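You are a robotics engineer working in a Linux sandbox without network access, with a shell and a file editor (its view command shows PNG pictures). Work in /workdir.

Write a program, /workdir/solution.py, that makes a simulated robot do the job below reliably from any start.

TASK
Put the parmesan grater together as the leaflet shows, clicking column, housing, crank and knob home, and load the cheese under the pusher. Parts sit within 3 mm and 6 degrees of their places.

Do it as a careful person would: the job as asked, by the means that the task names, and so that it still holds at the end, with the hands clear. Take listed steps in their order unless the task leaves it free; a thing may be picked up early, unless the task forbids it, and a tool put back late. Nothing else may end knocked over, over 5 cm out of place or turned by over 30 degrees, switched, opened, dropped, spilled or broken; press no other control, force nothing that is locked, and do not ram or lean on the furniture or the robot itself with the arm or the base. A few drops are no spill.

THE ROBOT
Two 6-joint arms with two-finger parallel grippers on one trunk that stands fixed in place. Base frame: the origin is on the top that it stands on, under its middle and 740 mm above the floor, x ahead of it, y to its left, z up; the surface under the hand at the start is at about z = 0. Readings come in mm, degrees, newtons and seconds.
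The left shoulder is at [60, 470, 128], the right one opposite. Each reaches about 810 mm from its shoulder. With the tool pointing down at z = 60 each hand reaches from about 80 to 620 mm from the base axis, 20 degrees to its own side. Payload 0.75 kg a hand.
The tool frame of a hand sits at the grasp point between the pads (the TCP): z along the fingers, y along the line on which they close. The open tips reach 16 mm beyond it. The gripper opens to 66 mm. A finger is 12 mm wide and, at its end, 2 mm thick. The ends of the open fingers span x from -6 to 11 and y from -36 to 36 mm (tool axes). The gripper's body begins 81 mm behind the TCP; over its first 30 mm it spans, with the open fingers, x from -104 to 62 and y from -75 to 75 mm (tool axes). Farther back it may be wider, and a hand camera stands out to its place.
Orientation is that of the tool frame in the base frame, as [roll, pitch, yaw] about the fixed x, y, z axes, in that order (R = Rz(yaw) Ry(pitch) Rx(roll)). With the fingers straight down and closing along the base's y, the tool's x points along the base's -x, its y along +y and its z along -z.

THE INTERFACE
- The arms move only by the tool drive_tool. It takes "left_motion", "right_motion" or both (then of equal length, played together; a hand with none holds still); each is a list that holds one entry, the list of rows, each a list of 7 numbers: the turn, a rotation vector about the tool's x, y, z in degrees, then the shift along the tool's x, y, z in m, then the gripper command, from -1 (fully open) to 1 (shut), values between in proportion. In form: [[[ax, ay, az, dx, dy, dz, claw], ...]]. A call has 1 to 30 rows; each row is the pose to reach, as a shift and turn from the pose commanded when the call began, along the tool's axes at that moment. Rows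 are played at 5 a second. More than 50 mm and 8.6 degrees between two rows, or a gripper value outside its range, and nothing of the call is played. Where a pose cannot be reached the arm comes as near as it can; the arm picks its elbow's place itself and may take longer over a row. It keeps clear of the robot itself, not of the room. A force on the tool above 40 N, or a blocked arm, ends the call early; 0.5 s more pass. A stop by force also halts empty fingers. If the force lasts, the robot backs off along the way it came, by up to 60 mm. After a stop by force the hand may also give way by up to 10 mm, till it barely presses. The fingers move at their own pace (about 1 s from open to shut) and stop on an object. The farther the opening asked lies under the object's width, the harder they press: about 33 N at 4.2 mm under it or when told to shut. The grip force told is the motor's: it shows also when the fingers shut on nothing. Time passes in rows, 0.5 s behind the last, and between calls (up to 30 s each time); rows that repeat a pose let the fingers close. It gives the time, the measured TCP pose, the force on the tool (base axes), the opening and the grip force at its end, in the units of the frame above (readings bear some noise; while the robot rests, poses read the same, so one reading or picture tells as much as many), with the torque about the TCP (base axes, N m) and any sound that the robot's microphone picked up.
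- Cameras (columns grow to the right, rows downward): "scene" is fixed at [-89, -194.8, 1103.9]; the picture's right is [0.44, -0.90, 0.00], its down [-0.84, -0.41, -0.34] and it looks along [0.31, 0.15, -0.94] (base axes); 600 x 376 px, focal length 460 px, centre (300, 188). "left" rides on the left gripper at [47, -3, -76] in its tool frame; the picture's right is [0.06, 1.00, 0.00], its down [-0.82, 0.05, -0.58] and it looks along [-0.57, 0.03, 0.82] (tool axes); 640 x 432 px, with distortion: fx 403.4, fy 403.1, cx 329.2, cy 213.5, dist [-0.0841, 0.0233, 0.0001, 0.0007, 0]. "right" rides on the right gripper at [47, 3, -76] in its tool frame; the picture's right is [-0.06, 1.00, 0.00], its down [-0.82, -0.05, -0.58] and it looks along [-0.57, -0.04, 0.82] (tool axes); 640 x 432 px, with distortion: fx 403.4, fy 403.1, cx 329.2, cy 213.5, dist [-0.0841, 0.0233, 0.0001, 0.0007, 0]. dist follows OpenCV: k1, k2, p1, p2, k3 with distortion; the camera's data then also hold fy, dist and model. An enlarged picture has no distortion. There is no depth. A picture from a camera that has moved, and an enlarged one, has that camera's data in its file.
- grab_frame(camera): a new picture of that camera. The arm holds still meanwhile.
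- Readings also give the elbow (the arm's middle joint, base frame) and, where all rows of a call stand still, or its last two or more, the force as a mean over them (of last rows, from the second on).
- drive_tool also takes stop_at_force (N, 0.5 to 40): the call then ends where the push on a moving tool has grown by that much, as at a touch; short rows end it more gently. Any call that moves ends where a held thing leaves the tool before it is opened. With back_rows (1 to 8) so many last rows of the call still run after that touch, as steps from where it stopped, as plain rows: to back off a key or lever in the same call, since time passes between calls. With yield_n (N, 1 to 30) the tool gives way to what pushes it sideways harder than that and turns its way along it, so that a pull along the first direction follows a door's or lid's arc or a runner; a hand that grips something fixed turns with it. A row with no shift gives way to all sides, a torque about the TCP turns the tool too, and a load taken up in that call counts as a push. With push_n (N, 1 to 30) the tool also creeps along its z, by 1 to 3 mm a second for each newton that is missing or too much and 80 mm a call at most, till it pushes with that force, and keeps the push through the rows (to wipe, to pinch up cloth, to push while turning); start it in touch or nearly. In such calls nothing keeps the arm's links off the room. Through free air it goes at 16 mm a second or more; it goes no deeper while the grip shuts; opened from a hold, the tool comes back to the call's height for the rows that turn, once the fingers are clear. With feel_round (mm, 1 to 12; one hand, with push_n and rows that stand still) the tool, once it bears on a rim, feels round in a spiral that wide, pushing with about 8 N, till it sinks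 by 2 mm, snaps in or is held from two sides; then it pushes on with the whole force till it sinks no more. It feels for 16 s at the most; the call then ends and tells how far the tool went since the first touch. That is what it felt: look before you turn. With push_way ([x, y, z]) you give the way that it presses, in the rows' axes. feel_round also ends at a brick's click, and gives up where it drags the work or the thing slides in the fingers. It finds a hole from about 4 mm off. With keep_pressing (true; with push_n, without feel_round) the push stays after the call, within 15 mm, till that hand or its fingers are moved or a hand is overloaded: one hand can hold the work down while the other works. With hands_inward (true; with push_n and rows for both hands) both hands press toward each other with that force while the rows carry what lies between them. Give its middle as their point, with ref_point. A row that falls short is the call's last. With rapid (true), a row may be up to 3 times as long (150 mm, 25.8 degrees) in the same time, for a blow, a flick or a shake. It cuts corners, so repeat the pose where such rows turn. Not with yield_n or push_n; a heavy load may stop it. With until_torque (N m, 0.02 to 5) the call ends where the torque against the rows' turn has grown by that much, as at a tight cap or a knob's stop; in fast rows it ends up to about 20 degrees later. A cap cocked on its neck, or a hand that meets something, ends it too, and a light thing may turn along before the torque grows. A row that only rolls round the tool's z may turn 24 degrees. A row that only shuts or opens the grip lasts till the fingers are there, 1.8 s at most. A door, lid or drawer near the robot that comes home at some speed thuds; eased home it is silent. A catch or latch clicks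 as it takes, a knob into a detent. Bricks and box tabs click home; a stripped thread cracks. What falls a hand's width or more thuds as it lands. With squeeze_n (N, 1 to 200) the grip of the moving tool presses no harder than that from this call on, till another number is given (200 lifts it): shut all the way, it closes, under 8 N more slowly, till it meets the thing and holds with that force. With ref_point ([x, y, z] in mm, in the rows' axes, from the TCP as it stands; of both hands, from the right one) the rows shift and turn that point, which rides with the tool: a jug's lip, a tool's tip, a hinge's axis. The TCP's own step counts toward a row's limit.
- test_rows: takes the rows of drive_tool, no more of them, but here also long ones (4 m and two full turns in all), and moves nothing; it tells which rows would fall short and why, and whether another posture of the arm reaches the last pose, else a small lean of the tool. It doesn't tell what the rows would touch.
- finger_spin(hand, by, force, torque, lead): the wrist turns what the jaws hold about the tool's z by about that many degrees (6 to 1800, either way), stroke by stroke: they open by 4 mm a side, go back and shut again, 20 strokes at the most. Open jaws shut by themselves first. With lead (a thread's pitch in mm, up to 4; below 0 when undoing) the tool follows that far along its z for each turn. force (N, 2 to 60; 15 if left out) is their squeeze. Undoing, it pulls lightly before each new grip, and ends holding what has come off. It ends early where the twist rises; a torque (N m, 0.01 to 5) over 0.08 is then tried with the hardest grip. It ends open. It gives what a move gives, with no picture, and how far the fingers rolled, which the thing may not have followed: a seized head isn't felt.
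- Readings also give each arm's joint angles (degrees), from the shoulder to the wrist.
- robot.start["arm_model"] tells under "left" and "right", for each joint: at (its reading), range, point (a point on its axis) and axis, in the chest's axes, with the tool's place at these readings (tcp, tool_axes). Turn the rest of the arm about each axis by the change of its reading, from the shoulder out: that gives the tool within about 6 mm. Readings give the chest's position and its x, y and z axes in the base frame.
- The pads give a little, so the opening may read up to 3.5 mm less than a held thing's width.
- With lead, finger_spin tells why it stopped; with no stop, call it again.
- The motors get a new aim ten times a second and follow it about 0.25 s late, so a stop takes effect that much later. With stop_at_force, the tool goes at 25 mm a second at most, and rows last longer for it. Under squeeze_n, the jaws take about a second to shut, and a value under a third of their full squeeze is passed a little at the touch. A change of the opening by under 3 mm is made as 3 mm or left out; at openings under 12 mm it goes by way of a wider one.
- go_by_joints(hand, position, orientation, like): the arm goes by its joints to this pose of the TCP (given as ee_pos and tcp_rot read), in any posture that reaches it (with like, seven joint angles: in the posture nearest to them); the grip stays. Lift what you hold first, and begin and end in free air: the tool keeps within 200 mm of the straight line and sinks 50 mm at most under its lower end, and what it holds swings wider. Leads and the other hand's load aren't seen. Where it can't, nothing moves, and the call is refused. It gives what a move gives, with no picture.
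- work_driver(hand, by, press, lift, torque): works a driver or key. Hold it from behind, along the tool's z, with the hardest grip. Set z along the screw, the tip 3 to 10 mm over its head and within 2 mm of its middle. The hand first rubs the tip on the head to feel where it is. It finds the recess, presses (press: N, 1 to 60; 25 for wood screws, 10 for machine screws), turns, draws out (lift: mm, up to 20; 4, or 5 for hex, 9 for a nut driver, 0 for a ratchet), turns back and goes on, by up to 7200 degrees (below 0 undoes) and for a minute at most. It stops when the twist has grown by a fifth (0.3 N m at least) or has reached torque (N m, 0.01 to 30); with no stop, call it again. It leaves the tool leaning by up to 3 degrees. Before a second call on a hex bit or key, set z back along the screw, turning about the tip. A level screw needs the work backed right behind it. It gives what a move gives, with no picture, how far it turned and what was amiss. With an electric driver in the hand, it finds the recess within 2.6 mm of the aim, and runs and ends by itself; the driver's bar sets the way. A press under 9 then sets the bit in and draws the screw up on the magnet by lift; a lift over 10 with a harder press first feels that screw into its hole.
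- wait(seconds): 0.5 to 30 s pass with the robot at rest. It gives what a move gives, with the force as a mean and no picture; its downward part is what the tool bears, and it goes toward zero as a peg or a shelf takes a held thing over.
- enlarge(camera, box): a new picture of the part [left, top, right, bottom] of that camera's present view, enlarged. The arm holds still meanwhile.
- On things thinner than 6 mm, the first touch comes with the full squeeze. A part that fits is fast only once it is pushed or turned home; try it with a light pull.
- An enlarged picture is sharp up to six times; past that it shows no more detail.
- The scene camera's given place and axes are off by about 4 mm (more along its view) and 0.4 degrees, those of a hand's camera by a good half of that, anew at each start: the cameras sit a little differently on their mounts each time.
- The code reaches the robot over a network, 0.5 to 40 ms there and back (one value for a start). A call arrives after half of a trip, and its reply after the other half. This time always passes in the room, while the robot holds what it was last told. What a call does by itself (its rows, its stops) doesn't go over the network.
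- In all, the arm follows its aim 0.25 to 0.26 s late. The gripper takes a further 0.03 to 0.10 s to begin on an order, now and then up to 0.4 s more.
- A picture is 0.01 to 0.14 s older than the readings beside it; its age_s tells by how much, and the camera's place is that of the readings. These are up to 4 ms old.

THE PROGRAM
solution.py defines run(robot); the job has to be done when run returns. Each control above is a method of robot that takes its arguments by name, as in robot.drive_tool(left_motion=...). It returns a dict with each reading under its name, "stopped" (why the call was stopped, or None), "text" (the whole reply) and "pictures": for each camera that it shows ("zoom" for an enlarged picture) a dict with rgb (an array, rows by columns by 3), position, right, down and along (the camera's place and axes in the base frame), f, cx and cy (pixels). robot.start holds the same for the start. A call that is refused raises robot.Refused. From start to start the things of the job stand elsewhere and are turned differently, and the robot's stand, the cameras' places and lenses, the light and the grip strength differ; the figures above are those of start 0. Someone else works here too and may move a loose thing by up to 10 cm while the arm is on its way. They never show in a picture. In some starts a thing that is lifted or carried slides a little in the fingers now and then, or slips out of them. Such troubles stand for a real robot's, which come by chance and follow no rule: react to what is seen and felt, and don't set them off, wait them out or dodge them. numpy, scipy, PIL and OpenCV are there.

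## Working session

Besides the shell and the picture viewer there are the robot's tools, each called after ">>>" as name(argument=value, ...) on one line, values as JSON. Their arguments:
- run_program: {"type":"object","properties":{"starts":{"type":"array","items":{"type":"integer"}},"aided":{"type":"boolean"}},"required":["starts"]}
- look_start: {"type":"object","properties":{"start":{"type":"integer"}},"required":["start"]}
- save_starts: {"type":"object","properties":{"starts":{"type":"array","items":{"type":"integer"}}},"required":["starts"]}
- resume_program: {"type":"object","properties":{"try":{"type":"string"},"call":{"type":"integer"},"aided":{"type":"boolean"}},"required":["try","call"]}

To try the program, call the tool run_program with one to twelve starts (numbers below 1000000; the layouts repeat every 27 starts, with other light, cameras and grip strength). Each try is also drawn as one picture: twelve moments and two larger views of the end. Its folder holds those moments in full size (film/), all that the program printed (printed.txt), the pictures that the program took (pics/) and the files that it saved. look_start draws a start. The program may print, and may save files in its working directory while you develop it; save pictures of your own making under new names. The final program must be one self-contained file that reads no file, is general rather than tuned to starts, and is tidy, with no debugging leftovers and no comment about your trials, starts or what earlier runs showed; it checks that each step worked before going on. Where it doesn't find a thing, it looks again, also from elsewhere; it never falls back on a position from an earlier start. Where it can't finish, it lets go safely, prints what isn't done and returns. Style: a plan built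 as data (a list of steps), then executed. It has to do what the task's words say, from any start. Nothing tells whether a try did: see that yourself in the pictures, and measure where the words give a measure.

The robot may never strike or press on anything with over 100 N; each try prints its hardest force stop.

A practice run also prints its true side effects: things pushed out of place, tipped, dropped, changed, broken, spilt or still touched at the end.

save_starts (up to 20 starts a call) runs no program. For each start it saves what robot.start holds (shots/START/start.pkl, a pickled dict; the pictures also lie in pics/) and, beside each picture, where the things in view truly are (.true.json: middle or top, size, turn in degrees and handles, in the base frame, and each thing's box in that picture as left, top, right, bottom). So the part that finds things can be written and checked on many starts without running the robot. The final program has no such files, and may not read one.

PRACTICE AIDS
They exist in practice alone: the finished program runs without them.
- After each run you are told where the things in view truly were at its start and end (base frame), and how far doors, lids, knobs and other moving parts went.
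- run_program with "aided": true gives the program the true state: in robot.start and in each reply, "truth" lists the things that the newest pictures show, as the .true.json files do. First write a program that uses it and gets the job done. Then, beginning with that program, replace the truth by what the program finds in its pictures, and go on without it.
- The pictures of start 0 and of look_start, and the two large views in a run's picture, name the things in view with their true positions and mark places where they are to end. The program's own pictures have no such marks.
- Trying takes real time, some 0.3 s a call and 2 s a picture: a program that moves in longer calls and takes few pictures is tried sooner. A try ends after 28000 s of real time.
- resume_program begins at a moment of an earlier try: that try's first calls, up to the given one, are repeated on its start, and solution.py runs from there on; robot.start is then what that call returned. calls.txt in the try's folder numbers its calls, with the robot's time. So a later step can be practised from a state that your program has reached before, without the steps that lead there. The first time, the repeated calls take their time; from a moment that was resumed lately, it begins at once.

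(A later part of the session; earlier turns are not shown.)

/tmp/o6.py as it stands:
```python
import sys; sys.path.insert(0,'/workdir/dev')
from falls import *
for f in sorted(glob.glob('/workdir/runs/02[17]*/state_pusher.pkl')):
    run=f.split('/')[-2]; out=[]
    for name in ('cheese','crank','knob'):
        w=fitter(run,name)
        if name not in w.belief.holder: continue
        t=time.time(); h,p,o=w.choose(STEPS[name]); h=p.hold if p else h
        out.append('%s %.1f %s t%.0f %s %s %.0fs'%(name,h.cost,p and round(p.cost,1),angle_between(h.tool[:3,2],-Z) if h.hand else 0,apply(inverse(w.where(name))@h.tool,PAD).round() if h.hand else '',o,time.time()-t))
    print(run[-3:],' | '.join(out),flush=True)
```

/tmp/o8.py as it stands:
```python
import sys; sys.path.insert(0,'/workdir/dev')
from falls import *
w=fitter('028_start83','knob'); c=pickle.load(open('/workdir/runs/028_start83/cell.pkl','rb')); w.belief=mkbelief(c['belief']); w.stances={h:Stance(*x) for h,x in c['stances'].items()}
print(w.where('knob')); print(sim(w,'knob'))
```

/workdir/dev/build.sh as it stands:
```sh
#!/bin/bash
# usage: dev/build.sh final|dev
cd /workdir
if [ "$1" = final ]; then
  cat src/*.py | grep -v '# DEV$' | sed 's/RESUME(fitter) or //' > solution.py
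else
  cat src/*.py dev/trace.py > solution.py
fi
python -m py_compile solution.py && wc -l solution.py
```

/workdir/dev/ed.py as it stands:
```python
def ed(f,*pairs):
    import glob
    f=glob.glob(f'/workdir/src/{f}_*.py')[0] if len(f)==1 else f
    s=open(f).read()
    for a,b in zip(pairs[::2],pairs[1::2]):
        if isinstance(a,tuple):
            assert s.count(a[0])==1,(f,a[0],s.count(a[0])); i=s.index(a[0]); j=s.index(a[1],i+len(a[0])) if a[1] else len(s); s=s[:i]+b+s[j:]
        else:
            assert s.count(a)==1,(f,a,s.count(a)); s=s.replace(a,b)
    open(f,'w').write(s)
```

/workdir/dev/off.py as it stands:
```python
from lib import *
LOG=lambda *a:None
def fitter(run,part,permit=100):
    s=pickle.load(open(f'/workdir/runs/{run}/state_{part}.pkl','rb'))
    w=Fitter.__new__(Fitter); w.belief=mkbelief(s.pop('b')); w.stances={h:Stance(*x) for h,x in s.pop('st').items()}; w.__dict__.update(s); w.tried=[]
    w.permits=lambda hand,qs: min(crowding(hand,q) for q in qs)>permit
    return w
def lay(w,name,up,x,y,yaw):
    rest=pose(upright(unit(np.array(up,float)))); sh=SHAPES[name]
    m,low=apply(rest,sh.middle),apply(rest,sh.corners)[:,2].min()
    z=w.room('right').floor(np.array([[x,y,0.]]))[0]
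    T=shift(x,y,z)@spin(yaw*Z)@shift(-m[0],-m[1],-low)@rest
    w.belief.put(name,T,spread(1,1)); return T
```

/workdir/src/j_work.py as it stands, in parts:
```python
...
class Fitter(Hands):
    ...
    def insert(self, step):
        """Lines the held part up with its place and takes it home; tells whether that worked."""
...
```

```bash
cd /workdir && grep -n tried dev/off.py; (timeout 300 python dev/falls.py crank,knob 12 1 > /tmp/f1.txt 2>&1 &) ; timeout 300 python /tmp/o6.py; timeout 200 python /tmp/o8.py; cat /tmp/f1.txt
```

```text
5:    w=Fitter.__new__(Fitter); w.belief=mkbelief(s.pop('b')); w.stances={h:Stance(*x) for h,x in s.pop('st').items()}; w.__dict__.update(s); w.tried=[]
t55 cheese 3.8 None t30 [-17.  -0.  15.] None 8s | crank 3.5 None t31 [ 0. -0. 15.] None 2s | knob 1.4 4.7 t28 [-4.  2. 24.] None 12s
t58 cheese 3.6 None t30 [-18.   0.  16.] None 8s | crank 6.2 None t45 [ 0. -0. 14.] None 7s | knob inf None t0  pusher 11s
t59 cheese 5.5 None t30 [-17.   0.  16.] None 8s | crank 2.8 None t0 [ 0.  0. 15.] None 2s | knob 2.0 None t29 [ 0. -0. 24.] None 4s
t60 cheese 4.2 None t30 [17.  0. 15.] None 7s | crank 5.5 None t45 [-0. -0. 15.] None 1s | knob 4.9 None t44 [ 0.  0. 24.] None 4s
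t63 cheese 6.0 None t40 [ 0.  0. 33.] None 9s | crank 2.7 8.1 t21 [ 4.  0. 15.] None 6s | knob 2.8 None t30 [ 0. -0. 24.] None 4s
t64 cheese 3.5 None t30 [ 0.  0. 33.] None 7s | crank 10.0 None t56 [ 0. -0. 14.] None 7s | knob inf None t0  pusher 13s
t68 cheese 3.6 None t30 [ 0. -0. -2.] None 7s | crank 4.4 None t24 [-0. -0. 15.] None 2s | knob 2.9 None t15 [-0. -0. 24.] None 3s
t70 cheese 3.8 None t7 [ 0.  0. 33.] None 8s | crank 5.2 None t0 [-0. -0. 14.] None 2s | knob 2.4 None t45 [ 0. -0. 24.] None 4s
t77 cheese 4.4 None t30 [ 0. 18. 15.] None 8s | crank 3.6 None t15 [ 0.  0. 15.] None 2s | knob 2.7 None t60 [-0. -0. 24.] None 3s
130 cheese 3.6 None t29 [ 0.  0. 33.] None 9s | crank 3.4 31.6 t11 [29. -4.  4.] None 7s | knob 5.8 None t45 [ 0.  0. 24.] None 4s
[[   0.25    0.01    0.97  308.09]
 [  -0.94    0.23    0.24 -149.44]
 [  -0.22   -0.97    0.07   11.46]
 [   0.      0.      0.      1.  ]]
(True, ['r33/11[ 0 -1  0]', 'r24/4[0 0 1]', 'r24/2.2'])
/workdir/src/j_work.py:226: RuntimeWarning: invalid value encountered in scalar subtract
  spare = min(limit, best.cost) - cost
crank 0 55 [0. 1. 0.] [ 260. -338.   23.] base [ -11. -314.] True aside:pusher r26/8[0 0 1] r26/4.7
crank 2 59 [0. 1. 0.] [384. -94.  11.] base [ 89. -74.] True r8/15[0 1 0] r26/8[0 0 1] r26/2.9
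crank 4 63 [ 0.  0. -1.] [ 307. -331.   23.] base [  18. -300.] True aside:hopper r15/27[ 0 -1  0] r26/9.8
crank 9 55 [ 0.  0. -1.] [ 152. -184.   11.] base [-119. -160.] True r15/39[ 0 -1  0] r8/13[ 0 -1  0] r26/9.1
== crank {'[0. 1. 0.]': '4/4 2.5', '[ 0. -1.  0.]': '5/5 1.4', '[ 0.  0. -1.]': '3/3 2.7'} 139
knob 0 55 [ 0.  0. -1.] [ 360. -279.   28.] base [  90. -254.] True r23/11[ 0 -1  0] r24/4[0 0 1] r24/2.4
knob 1 58 [ 0.  0. -1.] [ 147. -112.   16.] base [-177. -176.] True r23/30[ 0 -1  0] aside:pusher r24/10.4
/workdir/src/j_work.py:226: RuntimeWarning: invalid value encountered in scalar subtract
  spare = min(limit, best.cost) - cost
/workdir/src/j_work.py:226: RuntimeWarning: invalid value encountered in scalar subtract
  spare = min(limit, best.cost) - cost
```

```bash
cd /workdir; ls; ls src dev; sed -n 170,290p src/j_work.py
```

```text
__pycache__
dev
pics
runs
shots
solution.py
src
start0
dev:
a.py
b.py
b1.pkl
b13.pkl
b14.pkl
b15.pkl
b16.pkl
b18.pkl
b19.pkl
b23.pkl
b3.pkl
b4.pkl
b5.pkl
b7.pkl
ba.py
ba005.pkl
build.sh
cal0.pkl
calls.py
ch.py
ch2.py
ch3.py
ch4.py
chute.py
col.py
dims.py
dv.py
ed.py
falls.py
final.py
kin.py
lag.py
lag2.py
lib.py
lint.py
loglib.py
mis.py
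mock.py
mont.py
off.py
peg.py
plot.py
pm.py
pshapes.py
refind.py
resume.txt
s1.py
shape.py
sheet.py
show.py
sl.py
t1.py
t10.py
t2.py
t3.py
t4.py
t5.py
t6.py
t7.py
t8.py
t9.py
trace.py
tstat.py
x1.py
x2.py
x3.py
x4.py
x5.py
xbase.py

src:
a_kin.py
b_shape.py
c_parts.py
d_view.py
e_belief.py
f_search.py
g_room.py
h_arms.py
i_looks.py
j_work.py
#   push: the most that takes it home (N)   braced: the other hand holds the drum against the push
#   drop: how high it is let go (mm)        squeeze: the hardest grip that it gets (N)
Step = namedtuple("Step", "part hands mate depth lead push braced drop squeeze",
                  defaults=(25, 3, False, 0, 200))
CLICK = 48  # the push of a part that clicks home
ATTEMPTS, TIME_LIMIT = 10, 3600


class Fitter(Hands):
    """Carries out the leaflet's steps, and tries again when one goes wrong."""

    def __init__(self, robot):
        super().__init__(robot)
        self.done = set()  # the parts that have been seen or heard to be in their places
        self.clicks_before = 0
        self.hand = "left"  # the hand that does the present step
        self.tried = []  # the grasps that the present step has been tried with

    def place(self, step):
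        """The pose in which a part belongs, reckoned from the part that it goes on."""
        base = self.where("base")
        mate = twin_nearest(step.mate, self.where(step.mate), base @ PLACES[step.mate])
        place = mate @ inverse(PLACES[step.mate]) @ PLACES[step.part]
        return pose((base @ PLACES[step.part])[:3, :3], place[:3, 3]) if step.braced else place

    def misfit(self, step):
        """How far a part is from its place: to the side and along its axis (mm), and in degrees."""
        place = self.place(step)
        where = twin_nearest(step.part, self.where(step.part), place)
        offset = (inverse(place) @ where)[:3, 3]
        return norm(offset[:2]), offset[2], gap(where, place)[1]

    def started(self, step):
        """Whether a part is some way into its place."""
        aside, height, angle = self.misfit(step)
        return aside < 4 and -8 < height < step.depth + step.drop - 4 and angle < 9

    def fitting_hold(self, step, grasp, room):
        seat = self.place(step) @ shift(0, 0, step.drop)
        way_out = (step.depth + step.lead) * seat[:3, 2]
        return room.best_hold(step.part, seat, grasp, way_out=way_out)

    def planner(self, step, absent=None):
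        """A function that gives the best hold, on a part at a pose, with which it can be fitted."""
        rooms = {lifted: self.rooms(step.part, lifted, absent) for lifted in (False, True)}
        usable = []
        for hand, grasp in itertools.product(step.hands, grasps(step.part)):
            if abs(grasp.tool[2, 1]) < 0.9:  # else a finger covers the end that goes in
                failures = sum(gap(grasp.tool, other.tool)[1] < 20 for other in self.tried)
                fitting = self.fitting_hold(step, grasp, rooms[True][hand])
                usable.append((grasp.cost + fitting.cost + failures ** 2, hand, grasp))
        usable.sort(key=lambda option: option[0])

        def best_hold(where, limit=math.inf, elsewhere=False):
            best = NO_HOLD
            for cost, hand, grasp in usable:
                spare = min(limit, best.cost) - cost
                if spare > 0:
                    hold = rooms[elsewhere][hand].best_hold(step.part, where, grasp, spare)
                    best = cheapest([best, hold._replace(cost=hold.cost + cost, grasp=grasp)])
            return best

        return best_hold

    def choose(self, step):
        """The best hold for a step and, if that is better, a regrip or a part to set aside."""
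        name, where, best_hold = step.part, self.where(step.part), self.planner(step)
        hold = best_hold(where)
        if hold.cost < 6 or (hold.hand and self.started(step)):
            return hold, None, None

        def onward(there, limit):
            """A part that cannot be fitted yet is best upright, or with its top toward the arm."""
            toward = unit((shoulder(step.hands[0]) - there[:3, 3]) * [1, 1, 0])
            unready = 27 - there[:3, 2] @ (5 * Z + 4 * toward)
            unsteady = 4 * (1 - there[2, :3] @ RESTS[name][0])
            return min(best_hold(there, min(limit, 20), True).cost, unready) + unsteady

        plan = self.plan_regrip(name, onward)
        options = [(hold.cost, None, None), (plan.cost + 2, plan, None)]
        for other in self.loose():
            distance = min(norm((self.middle(other) - point)[:2])
                           for point in (self.middle(name), self.place(step)[:3, 3]))
            if other != name and distance < 170:
                cost = self.planner(step, other)(where).cost + 4
                options.append((min(cost, 40 + distance), None, other))
        return hold, *cheapest(options)[1:]

    def set_aside(self, name, step):
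        """Moves a part away from where a step's part lies and from where that goes."""
        own = STEPS[name]
        points = np.array([self.middle(step.part), self.place(step)[:3, 3]])[:, :2]
        self.locate(name, own.hands[0])
        plan = self.plan_regrip(name, lambda there, limit: 4 * (1 - there[2, 2]) + 20 * ramp(
            np.linalg.norm(points - there[:2, 3], axis=1).min(), 190, 100))
        if not plan.hold:
            raise Mishap(f"the {name} is in the way of the {step.part}")
        self.regrip(name, plan, own.squeeze)

    def fetch(self, step):
        """Gets a part into a hand in a grip that it can be fitted with."""
        for _ in range(4):
            self.locate(step.part, step.hands[0])
            if self.started(step) and step.push != CLICK and self.sits(step):
                return
            hold, plan, obstacle = self.choose(step)
            LOG("hold", step.part, hold.hand, hold.cost, hold.tool[:3, 2] if hold.hand else "", obstacle)  # DEV
            if obstacle:
                self.set_aside(obstacle, step)
            elif plan:
                self.regrip(step.part, plan, step.squeeze)
            elif hold.hand:
                self.hand = hold.hand
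                self.tried.append(hold.grasp)
                self.take(step.part, hold, step.squeeze)
                if not self.started(step):
                    self.lift(hold.hand)
                return
            else:
                raise Mishap(f"there is no way to take hold of the {step.part}")
        raise Mishap(f"the {step.part} does not come to lie as it should")
```

```bash
cd /workdir; grep -n "def grasps" -A48 src/*.py | cut -d- -f3- | head -90; grep -n "NO_HOLD" src/*.py
```

```text
src/g_room.py:66:def grasps(name):
    """The grasps in which the gripper clears the rest of the part, the best first."""
    result, skin = [], SHAPES[name].skin(2.5)
    for centre, line, width in PINCHES[name]:
        unusual = min(norm(np.subtract(centre, PINCHES[name][0][0])) / 12, 2.5)
        for tilt, way in approaches(name, line):
            cost = unusual + 0.5 * (tilt / 45) ** 2
            if name == "cheese" and tilt != 30:
                cost += 1.3  # only at that tilt does the hand's camera look straight down the chute
            for short in [0, SHALLOW[name]] if name in SHALLOW and abs(way[2]) < 0.9 else [0]:
                tool = frame(way, line, centre - short * unit(way * [1, 1, 0])) @ shift(-PAD)
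                spare = gripper_distances(apply(inverse(tool), skin), width + 4).min()
                if spare > -0.5:
                    tight = 1.5 * ramp(spare, 1.5, 0) * (width > 5)
                    result.append(Grasp(tool, width, cost + short + tight))
    return sorted(result, key=lambda grasp: grasp.cost)


def cheapest(options, default=NO_HOLD):
    return min(options, key=lambda option: option[0], default=default)


class Room:
    """What one arm must keep clear of: the robot, clutter, and things, each by its berth."""

    def __init__(self, belief, stances, hand, clutter, berths, permits):
        self.hand, self.stand, self.permits = hand, belief.stand(hand), permits
        self.offsets = belief.mean[hand, "offsets"]
        self.boards = [(inverse(belief.where(name)), SHAPES[name].corners.max(0))
                       for name in belief.holder if "board" in name]
        self.wall = BACK_WALL if "leaflet" in belief.holder else 530.0
        self.lowest = 0.0 if clutter is not None else 120.0
        self.load = None
        other = OTHER[hand]
        elbow, wrist, _, _ = arm_chain(other, stances[other].q + belief.mean[other, "offsets"])
        gripper = gripper_shape(round(stances[other].opening)).skin(8.0)
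        groups = [(ROBOT_FEET[:, :3], ROBOT_FEET[:, 3]),
                  (np.linspace(shoulder(other), elbow, 10), 55),
                  (np.linspace(elbow, wrist, 10), 50),
                  (apply(belief.where(other, stances), gripper), 8)]
        if clutter is not None:
            groups.append((clutter, 5))
        for name, holder in belief.holder.items():
            if holder == hand:
                self.load = belief.mean[name], SHAPES[name].corners
            elif name in berths:
                points = apply(belief.where(name, stances),
                               SHAPES[name].skin(5.0 if name in LANDMARKS else 2.5))
                groups.append((points[points[:, 2] > 13] if name in LANDMARKS else points,
src/g_room.py:55:NO_HOLD = Hold(math.inf, None, None, None)
src/g_room.py:84:def cheapest(options, default=NO_HOLD):
src/g_room.py:235:            return NO_HOLD
src/g_room.py:243:        best = NO_HOLD
src/j_work.py:224:            best = NO_HOLD
src/j_work.py:317:        room, hold = self.room(hand), NO_HOLD
```

```bash
cd /workdir; cat > /tmp/e.py <<'EOF'
import sys
sys.path.insert(0,'/workdir/dev')
from ed import ed
ed('j', '''                usable.append((grasp.cost + fitting.cost + failures ** 2, hand, grasp))
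''', '''                if fitting.hand:
                    usable.append((grasp.cost + fitting.cost + failures ** 2, hand, grasp))
''')
EOF
python /tmp/e.py; sed -n 225,262p src/g_room.py; grep -n "def ramp" -A4 src/*.py; grep -n "def plan_regrip" -A62 src/*.py | cut -d- -f3-
```

```text
        cost += 5 / least
        crowded = crowding(self.hand, qs[0]) < CROWDED
        if cost >= limit or (crowded and not self.permits(self.hand, qs)):
            return math.inf
        return cost

    def hold(self, name, tool, width, way_out=FAR * Z, limit=math.inf):
        """Rates a tool pose that the fingers come to along their length and leave by a way out."""
        lean = 0.8 * (1 + tool[2, 2]) + 2 * tool[2, 1] ** 2
        if tool[2, 2] > 0.1 or lean >= limit:
            return NO_HOLD
        tools = [tool, tool @ shift(0, 0, -STANDOFF / 2), tool @ shift(0, 0, -STANDOFF),
                 shift(way_out / 2) @ tool, shift(way_out) @ tool]
        cost = self.cost(tools, min(OPEN, width + GAPES[name]), limit - lean)
        return Hold(lean + cost, self.hand, tool, width)

    def best_hold(self, name, where, grasp, limit=math.inf, **options):
        """The best of the like ways to apply a grasp to a part."""
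        best = NO_HOLD
        for twin in TWINS[name]:
            best = cheapest([best, self.hold(name, where @ twin @ grasp.tool, grasp.width,
                                             limit=min(limit, best.cost), **options)])
        return best
src/d_view.py:25:def ramp(value, none, full):
src/d_view.py-26-    return np.clip((value - none) / (full - none), 0, 1)
src/d_view.py-27-
src/d_view.py-28-
src/d_view.py-29-class View:
src/j_work.py:120:    def plan_regrip(self, name, onward):
        """The best way found to take a part and put it down; onward rates how it then lies."""
        where, shape, attitudes = self.where(name), SHAPES[name], []
        for room in self.rooms(name).values():
            for grasp in grasps(name):
                hold = room.best_hold(name, where, grasp, 12.0)
                for twin, up in itertools.product(TWINS[name], RESTS[name] if hold.hand else []):
                    tool = twin @ grasp.tool
                    _, roll, rise = up @ tool[:3, :3]
                    if rise < -0.2 and abs(roll) < 0.75:
                        doubt = hold.cost + 6 * abs(roll) + 2 * rise - 6 * up[2]
                        attitudes.append((math.exp(-doubt / 2), hold, pose(upright(up)), tool))
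        rooms = self.rooms(name, lifted=True)
        spots, best = self.free_spots(name, rooms["right"]), Regrip(math.inf, None, None)
        if not attitudes or not spots:
            return best
        odds, rated = np.array([attitude[0] for attitude in attitudes]), 0
        for i in RANDOM.choice(len(odds), 1500, p=odds / odds.sum()):
            _, hold, rest, tool = attitudes[i]
            spot = spots[int(len(spots) * RANDOM.uniform() ** 2)]
            middle, lowest = apply(rest, shape.middle), apply(rest, shape.corners)[:, 2].min()
            there = (shift(spot) @ spin(RANDOM.uniform(0, 360) * Z)
                     @ shift(-middle[0], -middle[1], -lowest) @ rest)
            cost = hold.cost + norm(spot - self.middle(name)) / 200
            cost += rooms[hold.hand].hold(name, there @ tool, hold.width,
                                          limit=min(best.cost - cost, 7)).cost
            if cost < best.cost:
                cost += onward(there, best.cost - cost)
                best = cheapest([best, Regrip(cost, hold, there @ tool)])
                rated += 1
                if rated == 50:
                    break
        return best

    def regrip(self, name, plan, squeeze):
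        hand = plan.hold.hand
        there = plan.tool @ inverse(plan.hold.tool) @ self.where(name)
        LOG("regrip", name, hand, plan.cost, there[:3, 3].round(), "up", there[2, :3])  # DEV
        self.take(name, plan.hold, squeeze)
        self.lift(hand)
        hold = self.room(hand).hold(name, there @ inverse(self.belief.mean[name]), plan.hold.width)
        self.put_down(hand, hold.tool if hold.cost < math.inf else plan.tool)


# ----------------------------------------------------------------------------------------------
# Fitting the parts
# ----------------------------------------------------------------------------------------------
# A step of the leaflet.
#   hands: those that may do it             mate: the part that it goes on
#   depth: how far it goes in (mm)          lead: from how far before that it is lined up (mm)
#   push: the most that takes it home (N)   braced: the other hand holds the drum against the push
#   drop: how high it is let go (mm)        squeeze: the hardest grip that it gets (N)
Step = namedtuple("Step", "part hands mate depth lead push braced drop squeeze",
                  defaults=(25, 3, False, 0, 200))
CLICK = 48  # the push of a part that clicks home
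ATTEMPTS, TIME_LIMIT = 10, 3600


class Fitter(Hands):
    """Carries out the leaflet's steps, and tries again when one goes wrong."""

    def __init__(self, robot):
        super().__init__(robot)
```

```bash
cd /workdir; dev/build.sh final && python dev/lint.py; cp solution.py /tmp/final_029.py; rm -rf /tmp/src_029; cp -r src /tmp/src_029; wc -l solution.py; grep -n "DEV\|LOG(\|truth\|open(" solution.py | head
```

```text
2534 solution.py
long 0 max 100
unused local novelty {'camera'}
unused local end_on {'q'}
undefined set()
suspect []
2534 solution.py
```

>>> run_program(starts=[135,136,137,138,139,140,141,142,143])

```text
start 135: the program ran to its end; ended at 797 s after 502 calls; force stops 0; side effects: none; picture: runs/029_start135/film.png
truly, at the start (base frame, mm): grater base middle [341.0, -35.0, 19.0], turned -86.0 degrees; cheese bowl middle [371.0, 247.0, 35.0], turned -81.0 degrees; grating drum middle [206.0, 243.0, 46.0], turned -64.0 degrees; grater hopper middle [455.0, -412.0, 24.0], turned 76.0 degrees; parmesan chunk middle [345.0, 341.0, 28.0], turned -147.0 degrees; cheese pusher middle [299.0, -361.0, 45.0], turned -85.0 degrees; grater column middle [228.0, -266.0, 53.0], turned -172.0 degrees; grater housing middle [349.0, -221.0, 71.0], turned 58.0 degrees; grater crank middle [225.0, -393.0, 26.0], turned 135.0 degrees; grater knob middle [344.0, -317.0, 29.0], turned 9.0 degrees; small parts board middle [296.0, 261.0, 13.0], turned -81.0 degrees; leaflet middle [606.0, -32.0, 133.0], turned -90.0 degrees; wide parts board middle [336.0, -295.0, 12.0], turned -86.0 degrees; roasting pan middle [550.0, 375.0, 12.0], turned -90.0 degrees
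truly, at the end (base frame, mm): grater base middle [342.0, -36.0, 19.0], turned -86.0 degrees; cheese bowl middle [338.0, 8.0, 41.0], turned -54.0 degrees; grating drum middle [344.0, -74.0, 132.0], turned -176.0 degrees; grater hopper middle [344.0, -78.0, 206.0], turned -87.0 degrees; parmesan chunk middle [344.0, -77.0, 171.0], turned -90.0 degrees; cheese pusher middle [342.0, -79.0, 220.0], turned -87.0 degrees; grater column middle [344.0, -78.0, 59.0], turned 94.0 degrees; grater housing middle [344.0, -78.0, 143.0], turned -87.0 degrees; grater crank middle [347.0, -126.0, 103.0], turned -172.0 degrees; grater knob middle [348.0, -138.0, 70.0], turned -177.0 degrees; wide parts board middle [336.0, -295.0, 12.0], turned -86.0 degrees; small parts board middle [296.0, 261.0, 13.0], turned -81.0 degrees; orange t-shirt middle [282.0, 536.0, 32.0], its own corners (two of the hem, then the upper outer ends) [[361.0, 540.0, 1.0], [289.0, 532.0, 1.0], [233.0, 634.0, 1.0], [337.0, 459.0, 1.0]], the middle of its top edge [198.0, 559.0, 5.0], 20% lying open; roasting pan middle [550.0, 375.0, 12.0], turned -90.0 degrees; red napkin middle [297.0, -618.0, 20.0], its own corners [[263.0, -562.0, 1.0], [216.0, -631.0, 3.0], [271.0, -699.0, 16.0], [409.0, -534.0, 24.0]], 24% lying open
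cheese: the cheese is no longer where it was
The grater is put together and loaded.

start 136: the program ran to its end; ended at 776 s after 506 calls; force stops 0; side effects: none; picture: runs/029_start136/film.png
truly, at the start (base frame, mm): grater base middle [267.0, -22.0, 19.0], turned -93.0 degrees; cheese bowl middle [366.0, 251.0, 35.0], turned -89.0 degrees; grating drum middle [202.0, 270.0, 46.0], turned -72.0 degrees; grater hopper middle [372.0, -383.0, 28.0], turned 170.0 degrees; parmesan chunk middle [356.0, 333.0, 28.0], turned -138.0 degrees; cheese pusher middle [295.0, -239.0, 45.0], turned 83.0 degrees; grater column middle [163.0, -239.0, 41.0], turned -11.0 degrees; grater housing middle [405.0, -292.0, 71.0], turned 176.0 degrees; grater crank middle [202.0, -380.0, 26.0], turned -83.0 degrees; grater knob middle [483.0, -380.0, 12.0], turned 90.0 degrees; wide parts board middle [320.0, -290.0, 12.0], turned -90.0 degrees; small parts board middle [294.0, 275.0, 13.0], turned -89.0 degrees; leaflet middle [588.0, -69.0, 133.0], turned -91.0 degrees; roasting pan middle [550.0, 375.0, 12.0], turned -90.0 degrees
truly, at the end (base frame, mm): grater base middle [267.0, -22.0, 19.0], turned -93.0 degrees; cheese bowl middle [270.0, 20.0, 41.0], turned -51.0 degrees; grating drum middle [265.0, -60.0, 132.0], turned 176.0 degrees; grater hopper middle [264.0, -65.0, 206.0], turned 177.0 degrees; parmesan chunk middle [266.0, -66.0, 171.0], turned -3.0 degrees; cheese pusher middle [264.0, -65.0, 220.0], turned 87.0 degrees; grater column middle [265.0, -64.0, 59.0], turned 87.0 degrees; grater housing middle [265.0, -64.0, 143.0], turned -93.0 degrees; grater crank middle [262.0, -112.0, 103.0], turned 110.0 degrees; grater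 knob middle [261.0, -124.0, 70.0], turned -3.0 degrees; wide parts board middle [320.0, -290.0, 12.0], turned -90.0 degrees; small parts board middle [294.0, 275.0, 13.0], turned -89.0 degrees; orange t-shirt middle [282.0, 536.0, 32.0], its own corners (two of the hem, then the upper outer ends) [[361.0, 540.0, 1.0], [289.0, 532.0, 1.0], [233.0, 634.0, 1.0], [337.0, 459.0, 1.0]], the middle of its top edge [198.0, 559.0, 5.0], 20% lying open; roasting pan middle [550.0, 375.0, 12.0], turned -90.0 degrees; red napkin middle [298.0, -618.0, 20.0], its own corners [[263.0, -562.0, 1.0], [216.0, -631.0, 3.0], [271.0, -699.0, 16.0], [410.0, -534.0, 24.0]], 24% lying open; leaflet middle [588.0, -69.0, 133.0], turned -91.0 degrees
The grater is put together and loaded.

start 137: the program ran to its end; ended at 737 s after 492 calls; force stops 0; side effects: none; picture: runs/029_start137/film.png
truly, at the start (base frame, mm): grater base middle [324.0, -12.0, 19.0], turned -90.0 degrees; cheese bowl middle [387.0, 224.0, 35.0], turned -92.0 degrees; grating drum middle [224.0, 252.0, 46.0], turned -74.0 degrees; grater hopper middle [447.0, -329.0, 28.0], turned -15.0 degrees; parmesan chunk middle [415.0, 305.0, 28.0], turned 65.0 degrees; cheese pusher middle [315.0, -306.0, 45.0], turned 174.0 degrees; grater column middle [136.0, -344.0, 41.0], turned 4.0 degrees; grater housing middle [371.0, -203.0, 71.0], turned -99.0 degrees; grater crank middle [217.0, -286.0, 26.0], turned -15.0 degrees; grater knob middle [437.0, -200.0, 29.0], turned -72.0 degrees; wide parts board middle [320.0, -283.0, 12.0], turned -87.0 degrees; small parts board middle [316.0, 252.0, 13.0], turned -92.0 degrees; leaflet middle [600.0, -51.0, 133.0], turned -94.0 degrees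; roasting pan middle [550.0, 375.0, 12.0], turned -90.0 degrees
truly, at the end (base frame, mm): grater base middle [325.0, -13.0, 19.0], turned -90.0 degrees; cheese bowl middle [326.0, 32.0, 41.0], turned -91.0 degrees; grating drum middle [325.0, -51.0, 132.0], turned 0.0 degrees; grater hopper middle [325.0, -55.0, 206.0], turned 91.0 degrees; parmesan chunk middle [327.0, -54.0, 171.0], turned 180.0 degrees; cheese pusher middle [326.0, -54.0, 219.0], turned 90.0 degrees; grater column middle [325.0, -55.0, 59.0], turned 91.0 degrees; grater housing middle [325.0, -55.0, 143.0], turned -90.0 degrees; grater crank middle [327.0, -103.0, 103.0], turned -2.0 degrees; grater knob middle [328.0, -115.0, 70.0], turned -180.0 degrees; wide parts board middle [320.0, -283.0, 12.0], turned -87.0 degrees; small parts board middle [316.0, 252.0, 13.0], turned -92.0 degrees; orange t-shirt middle [282.0, 536.0, 32.0], its own corners (two of the hem, then the upper outer ends) [[361.0, 540.0, 1.0], [289.0, 532.0, 1.0], [233.0, 634.0, 1.0], [337.0, 459.0, 1.0]], the middle of its top edge [198.0, 559.0, 5.0], 20% lying open; roasting pan middle [550.0, 375.0, 12.0], turned -90.0 degrees; red napkin middle [298.0, -618.0, 20.0], its own corners [[263.0, -562.0, 1.0], [216.0, -631.0, 3.0], [271.0, -699.0, 16.0], [410.0, -534.0, 24.0]], 24% lying open
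The grater is put together and loaded.

start 138: the program ran to its end; ended at 841 s after 573 calls; force stops 0; side effects: none; picture: runs/029_start138/film.png
truly, at the start (base frame, mm): grater base middle [325.0, 74.0, 19.0], turned -93.0 degrees; cheese bowl middle [347.0, 338.0, 35.0], turned -89.0 degrees; grating drum middle [218.0, 333.0, 46.0], turned -69.0 degrees; grater hopper middle [417.0, -288.0, 28.0], turned -101.0 degrees; parmesan chunk middle [207.0, 468.0, 16.0], turned -163.0 degrees; cheese pusher middle [201.0, -108.0, 45.0], turned 13.0 degrees; grater column middle [102.0, -302.0, 15.0], turned -43.0 degrees; grater housing middle [386.0, -108.0, 71.0], turned -41.0 degrees; grater crank middle [228.0, -227.0, 26.0], turned -90.0 degrees; grater knob middle [304.0, -97.0, 29.0], turned 171.0 degrees; small parts board middle [310.0, 340.0, 13.0], turned -88.0 degrees; wide parts board middle [320.0, -190.0, 12.0], turned -90.0 degrees; leaflet middle [609.0, 35.0, 133.0], turned -88.0 degrees; roasting pan middle [550.0, 475.0, 12.0], turned -90.0 degrees
truly, at the end (base frame, mm): grater base middle [326.0, 73.0, 19.0], turned -93.0 degrees; cheese bowl middle [331.0, 117.0, 41.0], turned 34.0 degrees; grating drum middle [324.0, 35.0, 132.0], turned -4.0 degrees; grater hopper middle [323.0, 31.0, 206.0], turned 86.0 degrees; cheese pusher middle [323.0, 32.0, 219.0], turned -93.0 degrees; grater column middle [324.0, 31.0, 59.0], turned 87.0 degrees; grater housing middle [324.0, 31.0, 143.0], turned -94.0 degrees; grater crank middle [322.0, -17.0, 103.0], turned -7.0 degrees; grater knob middle [322.0, -29.0, 70.0], turned -17.0 degrees; small parts board middle [310.0, 340.0, 13.0], turned -88.0 degrees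; red napkin middle [297.0, -518.0, 20.0], its own corners [[263.0, -462.0, 1.0], [216.0, -531.0, 3.0], [271.0, -599.0, 16.0], [409.0, -434.0, 24.0]], 24% lying open; wide parts board middle [320.0, -190.0, 12.0], turned -90.0 degrees; roasting pan middle [550.0, 475.0, 12.0], turned -90.0 degrees; orange t-shirt middle [282.0, 636.0, 32.0], its own corners (two of the hem, then the upper outer ends) [[361.0, 640.0, 1.0], [289.0, 632.0, 1.0], [233.0, 734.0, 1.0], [337.0, 559.0, 1.0]], the middle of its top edge [198.0, 659.0, 5.0], 20% lying open; table caddy middle [547.0, -513.0, 13.0], turned -90.0 degrees
The grater is put together and loaded.

start 139: the program ran to its end; ended at 832 s after 523 calls; force stops 0; side effects: none; picture: runs/029_start139/film.png
truly, at the start (base frame, mm): grater base middle [327.0, 62.0, 19.0], turned -91.0 degrees; cheese bowl middle [392.0, 305.0, 35.0], turned -90.0 degrees; grating drum middle [228.0, 326.0, 46.0], turned -69.0 degrees; grater hopper middle [348.0, -253.0, 28.0], turned 1.0 degrees; parmesan chunk middle [335.0, 469.0, 16.0], turned -109.0 degrees; cheese pusher middle [329.0, -99.0, 45.0], turned -85.0 degrees; grater column middle [112.0, -255.0, 15.0], turned -165.0 degrees; grater housing middle [440.0, -110.0, 71.0], turned -14.0 degrees; grater crank middle [207.0, -295.0, 26.0], turned -115.0 degrees; grater knob middle [165.0, -78.0, 12.0], turned -97.0 degrees; wide parts board middle [320.0, -190.0, 12.0], turned -90.0 degrees; small parts board middle [320.0, 330.0, 13.0], turned -90.0 degrees; leaflet middle [594.0, 82.0, 133.0], turned -90.0 degrees
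truly, at the end (base frame, mm): grater base middle [328.0, 62.0, 19.0], turned -91.0 degrees; cheese bowl middle [329.0, 104.0, 41.0], turned -63.0 degrees; grating drum middle [327.0, 24.0, 132.0], turned 179.0 degrees; grater hopper middle [326.0, 20.0, 206.0], turned -2.0 degrees; parmesan chunk middle [326.0, 20.0, 171.0], turned -2.0 degrees; cheese pusher middle [325.0, 20.0, 220.0], turned -92.0 degrees; grater column middle [327.0, 20.0, 59.0], turned -92.0 degrees; grater housing middle [327.0, 20.0, 143.0], turned -92.0 degrees; grater crank middle [325.0, -28.0, 103.0], turned 179.0 degrees; grater knob middle [323.0, -41.0, 70.0], turned -1.0 degrees; small parts board middle [320.0, 330.0, 13.0], turned -90.0 degrees; red napkin middle [297.0, -518.0, 20.0], its own corners [[263.0, -462.0, 1.0], [216.0, -531.0, 3.0], [271.0, -599.0, 16.0], [409.0, -434.0, 24.0]], 24% lying open; wide parts board middle [320.0, -190.0, 12.0], turned -90.0 degrees; roasting pan middle [550.0, 475.0, 12.0], turned -90.0 degrees; orange t-shirt middle [282.0, 636.0, 32.0], its own corners (two of the hem, then the upper outer ends) [[361.0, 640.0, 1.0], [289.0, 632.0, 1.0], [233.0, 734.0, 1.0], [337.0, 559.0, 1.0]], the middle of its top edge [198.0, 659.0, 5.0], 20% lying open; table caddy middle [547.0, -513.0, 13.0], turned -90.0 degrees
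The grater is put together and loaded.

start 140: the program ran to its end; ended at 878 s after 552 calls; force stops 0; side effects: none; picture: runs/029_start140/film.png
truly, at the start (base frame, mm): grater base middle [296.0, -25.0, 19.0], turned -76.0 degrees; cheese bowl middle [392.0, 205.0, 35.0], turned -90.0 degrees; grating drum middle [228.0, 226.0, 46.0], turned -70.0 degrees; grater hopper middle [420.0, -418.0, 23.0], turned -96.0 degrees; parmesan chunk middle [305.0, 366.0, 16.0], turned -135.0 degrees; cheese pusher middle [522.0, -313.0, 19.0], turned 111.0 degrees; grater column middle [138.0, -351.0, 41.0], turned -66.0 degrees; grater housing middle [307.0, -236.0, 71.0], turned -102.0 degrees; grater crank middle [194.0, -252.0, 26.0], turned 102.0 degrees; grater knob middle [270.0, -369.0, 29.0], turned -94.0 degrees; small parts board middle [320.0, 230.0, 13.0], turned -90.0 degrees; wide parts board middle [320.0, -290.0, 12.0], turned -90.0 degrees; leaflet middle [610.0, -52.0, 133.0], turned -89.0 degrees; roasting pan middle [550.0, 375.0, 12.0], turned -90.0 degrees
truly, at the end (base frame, mm): grater base middle [296.0, -27.0, 19.0], turned -75.0 degrees; cheese bowl middle [283.0, 14.0, 41.0], turned 18.0 degrees; grating drum middle [305.0, -64.0, 132.0], turned 14.0 degrees; grater hopper middle [307.0, -68.0, 206.0], turned 105.0 degrees; parmesan chunk middle [306.0, -67.0, 171.0], turned 18.0 degrees; cheese pusher middle [307.0, -68.0, 220.0], turned 105.0 degrees; grater column middle [307.0, -68.0, 59.0], turned 104.0 degrees; grater housing middle [307.0, -68.0, 143.0], turned -75.0 degrees; grater crank middle [320.0, -114.0, 103.0], turned 14.0 degrees; grater knob middle [326.0, -126.0, 70.0], turned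 17.0 degrees; wide parts board middle [320.0, -290.0, 12.0], turned -90.0 degrees; small parts board middle [320.0, 230.0, 13.0], turned -90.0 degrees; orange t-shirt middle [282.0, 536.0, 32.0], its own corners (two of the hem, then the upper outer ends) [[361.0, 540.0, 1.0], [289.0, 532.0, 1.0], [233.0, 634.0, 1.0], [337.0, 459.0, 1.0]], the middle of its top edge [198.0, 559.0, 5.0], 20% lying open; roasting pan middle [550.0, 375.0, 12.0], turned -90.0 degrees; red napkin middle [298.0, -618.0, 20.0], its own corners [[263.0, -562.0, 1.0], [216.0, -631.0, 3.0], [271.0, -699.0, 16.0], [410.0, -534.0, 24.0]], 24% lying open
cheese: stopped in row 6 (left hand): the held thing left the tool; the commanded pose is now the measured one
The grater is put together and loaded.

start 141: the program ran to its end; ended at 1097 s after 717 calls; force stops 0; side effects: none; picture: runs/029_start141/film.png
truly, at the start (base frame, mm): grater base middle [318.0, -15.0, 19.0], turned -87.0 degrees; cheese bowl middle [377.0, 266.0, 35.0], turned -162.0 degrees; grating drum middle [228.0, 226.0, 46.0], turned -71.0 degrees; grater hopper middle [455.0, -406.0, 24.0], turned 157.0 degrees; parmesan chunk middle [261.0, 367.0, 16.0], turned 0.0 degrees; cheese pusher middle [289.0, -326.0, 45.0], turned -23.0 degrees; grater column middle [149.0, -243.0, 41.0], turned 123.0 degrees; grater housing middle [455.0, -219.0, 71.0], turned -75.0 degrees; grater crank middle [194.0, -313.0, 26.0], turned -4.0 degrees; grater knob middle [369.0, -406.0, 17.0], turned -9.0 degrees; wide parts board middle [325.0, -285.0, 12.0], turned -89.0 degrees; small parts board middle [320.0, 230.0, 13.0], turned -90.0 degrees; leaflet middle [612.0, -48.0, 133.0], turned -90.0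 degrees
truly, at the end (base frame, mm): grater base middle [318.0, -15.0, 19.0], turned -87.0 degrees; cheese bowl middle [317.0, 29.0, 41.0], turned 173.0 degrees; grating drum middle [320.0, -53.0, 132.0], turned -178.0 degrees; grater hopper middle [320.0, -58.0, 206.0], turned 3.0 degrees; parmesan chunk middle [319.0, -59.0, 171.0], turned -87.0 degrees; cheese pusher middle [319.0, -58.0, 220.0], turned -87.0 degrees; grater column middle [320.0, -57.0, 59.0], turned 93.0 degrees; grater housing middle [320.0, -57.0, 143.0], turned -87.0 degrees; grater crank middle [323.0, -105.0, 103.0], turned 13.0 degrees; grater knob middle [323.0, -118.0, 70.0], turned -177.0 degrees; wide parts board middle [325.0, -285.0, 12.0], turned -89.0 degrees; small parts board middle [320.0, 230.0, 13.0], turned -90.0 degrees; orange t-shirt middle [282.0, 536.0, 32.0], its own corners (two of the hem, then the upper outer ends) [[361.0, 540.0, 1.0], [289.0, 532.0, 1.0], [233.0, 634.0, 1.0], [337.0, 459.0, 1.0]], the middle of its top edge [198.0, 559.0, 5.0], 20% lying open; roasting pan middle [550.0, 375.0, 12.0], turned -90.0 degrees; red napkin middle [297.0, -618.0, 20.0], its own corners [[263.0, -562.0, 1.0], [216.0, -631.0, 3.0], [271.0, -699.0, 16.0], [409.0, -534.0, 24.0]], 24% lying open
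housing: stopped in row 6 (right hand): the held thing left the tool; the commanded pose is now the measured one
crank: stopped in row 6 (right hand): the held thing left the tool; the commanded pose is now the measured one
cheese: the left hand does not get where it should
cheese: the cheese does not sit in its place
The grater is put together and loaded.

start 142: the program ran to its end; ended at 1003 s after 612 calls; force stops 0; side effects: none; picture: runs/029_start142/film.png
truly, at the start (base frame, mm): grater base middle [272.0, -38.0, 19.0], turned -86.0 degrees; cheese bowl middle [306.0, 229.0, 35.0], turned -100.0 degrees; grating drum middle [148.0, 278.0, 46.0], turned -83.0 degrees; grater hopper middle [397.0, -391.0, 28.0], turned -136.0 degrees; parmesan chunk middle [324.0, 322.0, 28.0], turned 1.0 degrees; cheese pusher middle [281.0, -301.0, 45.0], turned -174.0 degrees; grater column middle [129.0, -321.0, 41.0], turned 3.0 degrees; grater housing middle [486.0, -92.0, 34.0], turned 124.0 degrees; grater crank middle [234.0, -383.0, 26.0], turned -138.0 degrees; grater knob middle [454.0, -310.0, 29.0], turned 96.0 degrees; wide parts board middle [320.0, -290.0, 12.0], turned -91.0 degrees; small parts board middle [240.0, 266.0, 13.0], turned -100.0 degrees; leaflet middle [614.0, -17.0, 133.0], turned -89.0 degrees; red napkin middle [297.0, -618.0, 20.0], its own corners [[263.0, -562.0, 1.0], [216.0, -631.0, 3.0], [271.0, -699.0, 16.0], [409.0, -534.0, 24.0]], 24% lying open
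truly, at the end (base frame, mm): grater base middle [273.0, -39.0, 19.0], turned -86.0 degrees; cheese bowl middle [270.0, 5.0, 41.0], turned -27.0 degrees; grating drum middle [275.0, -77.0, 132.0], turned 4.0 degrees; grater hopper middle [276.0, -81.0, 206.0], turned 94.0 degrees; parmesan chunk middle [274.0, -82.0, 171.0], turned -175.0 degrees; cheese pusher middle [276.0, -81.0, 219.0], turned -85.0 degrees; grater column middle [276.0, -81.0, 59.0], turned 95.0 degrees; grater housing middle [276.0, -81.0, 143.0], turned -86.0 degrees; grater crank middle [280.0, -129.0, 103.0], turned 2.0 degrees; grater knob middle [282.0, -141.0, 70.0], turned -176.0 degrees; wide parts board middle [320.0, -290.0, 12.0], turned -91.0 degrees; small parts board middle [240.0, 266.0, 13.0], turned -100.0 degrees; orange t-shirt middle [282.0, 536.0, 32.0], its own corners (two of the hem, then the upper outer ends) [[361.0, 540.0, 1.0], [289.0, 532.0, 1.0], [233.0, 634.0, 1.0], [337.0, 459.0, 1.0]], the middle of its top edge [198.0, 559.0, 5.0], 20% lying open; roasting pan middle [550.0, 375.0, 12.0], turned -90.0 degrees; red napkin middle [297.0, -618.0, 20.0], its own corners [[263.0, -562.0, 1.0], [216.0, -631.0, 3.0], [271.0, -699.0, 16.0], [409.0, -534.0, 24.0]], 24% lying open
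cheese: the cheese cannot be fitted as it is held
The grater is put together and loaded.

start 143: the program ran to its end; ended at 806 s after 561 calls; force stops 0; side effects: none; picture: runs/029_start143/film.png
truly, at the start (base frame, mm): grater base middle [347.0, -14.0, 19.0], turned -100.0 degrees; cheese bowl middle [357.0, 238.0, 35.0], turned -97.0 degrees; grating drum middle [197.0, 278.0, 46.0], turned -80.0 degrees; grater hopper middle [392.0, -307.0, 28.0], turned 81.0 degrees; parmesan chunk middle [266.0, 218.0, 28.0], turned 77.0 degrees; cheese pusher middle [313.0, -205.0, 45.0], turned 139.0 degrees; grater column middle [154.0, -369.0, 41.0], turned 121.0 degrees; grater housing middle [428.0, -198.0, 71.0], turned 60.0 degrees; grater crank middle [133.0, -265.0, 14.0], turned 123.0 degrees; grater knob middle [277.0, -335.0, 29.0], turned -176.0 degrees; red napkin middle [297.0, -618.0, 20.0], its own corners [[263.0, -562.0, 1.0], [216.0, -631.0, 3.0], [271.0, -699.0, 16.0], [409.0, -534.0, 24.0]], 24% lying open; wide parts board middle [320.0, -290.0, 12.0], turned -90.0 degrees; leaflet middle [599.0, -17.0, 133.0], turned -88.0 degrees; small parts board middle [289.0, 272.0, 13.0], turned -97.0 degrees; table caddy middle [547.0, -613.0, 13.0], turned -90.0 degrees; roasting pan middle [550.0, 375.0, 12.0], turned -90.0 degrees
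truly, at the end (base frame, mm): grater base middle [348.0, -14.0, 19.0], turned -100.0 degrees; cheese bowl middle [357.0, 31.0, 41.0], turned 93.0 degrees; grating drum middle [341.0, -52.0, 132.0], turned -10.0 degrees; grater hopper middle [340.0, -56.0, 206.0], turned 80.0 degrees; parmesan chunk middle [341.0, -57.0, 171.0], turned 171.0 degrees; cheese pusher middle [342.0, -55.0, 220.0], turned 80.0 degrees; grater column middle [340.0, -56.0, 59.0], turned -100.0 degrees; grater housing middle [340.0, -56.0, 143.0], turned -100.0 degrees; grater crank middle [332.0, -103.0, 103.0], turned 171.0 degrees; grater knob middle [330.0, -115.0, 70.0], turned -10.0 degrees; wide parts board middle [320.0, -290.0, 12.0], turned -90.0 degrees; small parts board middle [288.0, 272.0, 13.0], turned -97.0 degrees; roasting pan middle [550.0, 375.0, 12.0], turned -90.0 degrees; red napkin middle [297.0, -618.0, 20.0], its own corners [[263.0, -562.0, 1.0], [216.0, -631.0, 3.0], [271.0, -699.0, 16.0], [409.0, -534.0, 24.0]], 24% lying open
The grater is put together and loaded.
```

```bash
cd /workdir; cat dev/chute.py; rm -f pics/m.png; python dev/chute.py 029_start138:323,31; cat dev/mis.py
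```

```text
# chute.py run:x,y ... : last steep picture down the chute of each run
import sys,glob,json,os,numpy as np
from PIL import Image,ImageDraw
ims=[]
for a in sys.argv[1:]:
    r,xy=a.split(':'); p=np.array([*map(float,xy.split(',')),186]); best=None
    for f in sorted(glob.glob(f'/workdir/runs/{r}/pics/*.json'),key=lambda f:int(os.path.basename(f).split('_')[0])):
        j=json.load(open(f)); d=p-j['position']; n=np.linalg.norm(d)
        if 'zoom' not in f and 185<n<290 and -d[2]/n>0.92 and d@j['along']/n>0.97: best=f,j,d
    f,j,d=best; u,v=[j['f']*(d@j[k])/(d@j['along'])+j[c] for k,c in (('right','cx'),('down','cy'))]
    im=Image.open(f[:-4]+'png').crop((int(u-90),int(v-90),int(u+90),int(v+90))).resize((270,270)); ImageDraw.Draw(im).text((3,3),r+' '+os.path.basename(f),fill='yellow'); ims.append(im)
m=Image.new('RGB',(270*min(5,len(ims)),270*((len(ims)+4)//5)))
for i,im in enumerate(ims): m.paste(im,(270*(i%5),270*(i//5)))
m.save('/workdir/pics/m.png')
# usage: python dev/mis.py < lines "start base(x,y,turn) bowl drum hopper cheese pusher column housing crank knob" each x,y,z,turn
import sys,numpy as np
P=dict(bowl=(-44.2,0,41.5),drum=(38.4,0,132),hopper=(42.4,0,206),cheese=(42.4,0,171),pusher=(42.4,0,219.5),column=(42.4,0,59),housing=(42.4,0,143),crank=(90.9,0,103),knob=(102.9,0,70))
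F=dict(hopper=90,cheese=90,pusher=90,column=180,housing=360)
for l in sys.stdin:
    w=l.split()
    if not w: continue
    b=[float(x) for x in w[1].split(',')]; a=np.radians(b[2]); R=np.array([[np.cos(a),np.sin(a),0],[-np.sin(a),np.cos(a),0],[0,0,1]])
    out=[]
    for n,s in zip(P,w[2:]):
        if s=='-': continue
        v=[float(x) for x in s.split(',')]; d=R@(np.array(v[:3])-[b[0],b[1],0])-P[n]
        t=((v[3]-b[2]+F[n]/2)%F[n]-F[n]/2) if n in F and len(v)>3 else 0
        out.append('%s %.1f/%d'%(n[:4],np.linalg.norm(d),abs(t)))
    print(w[0],' '.join(out))
```

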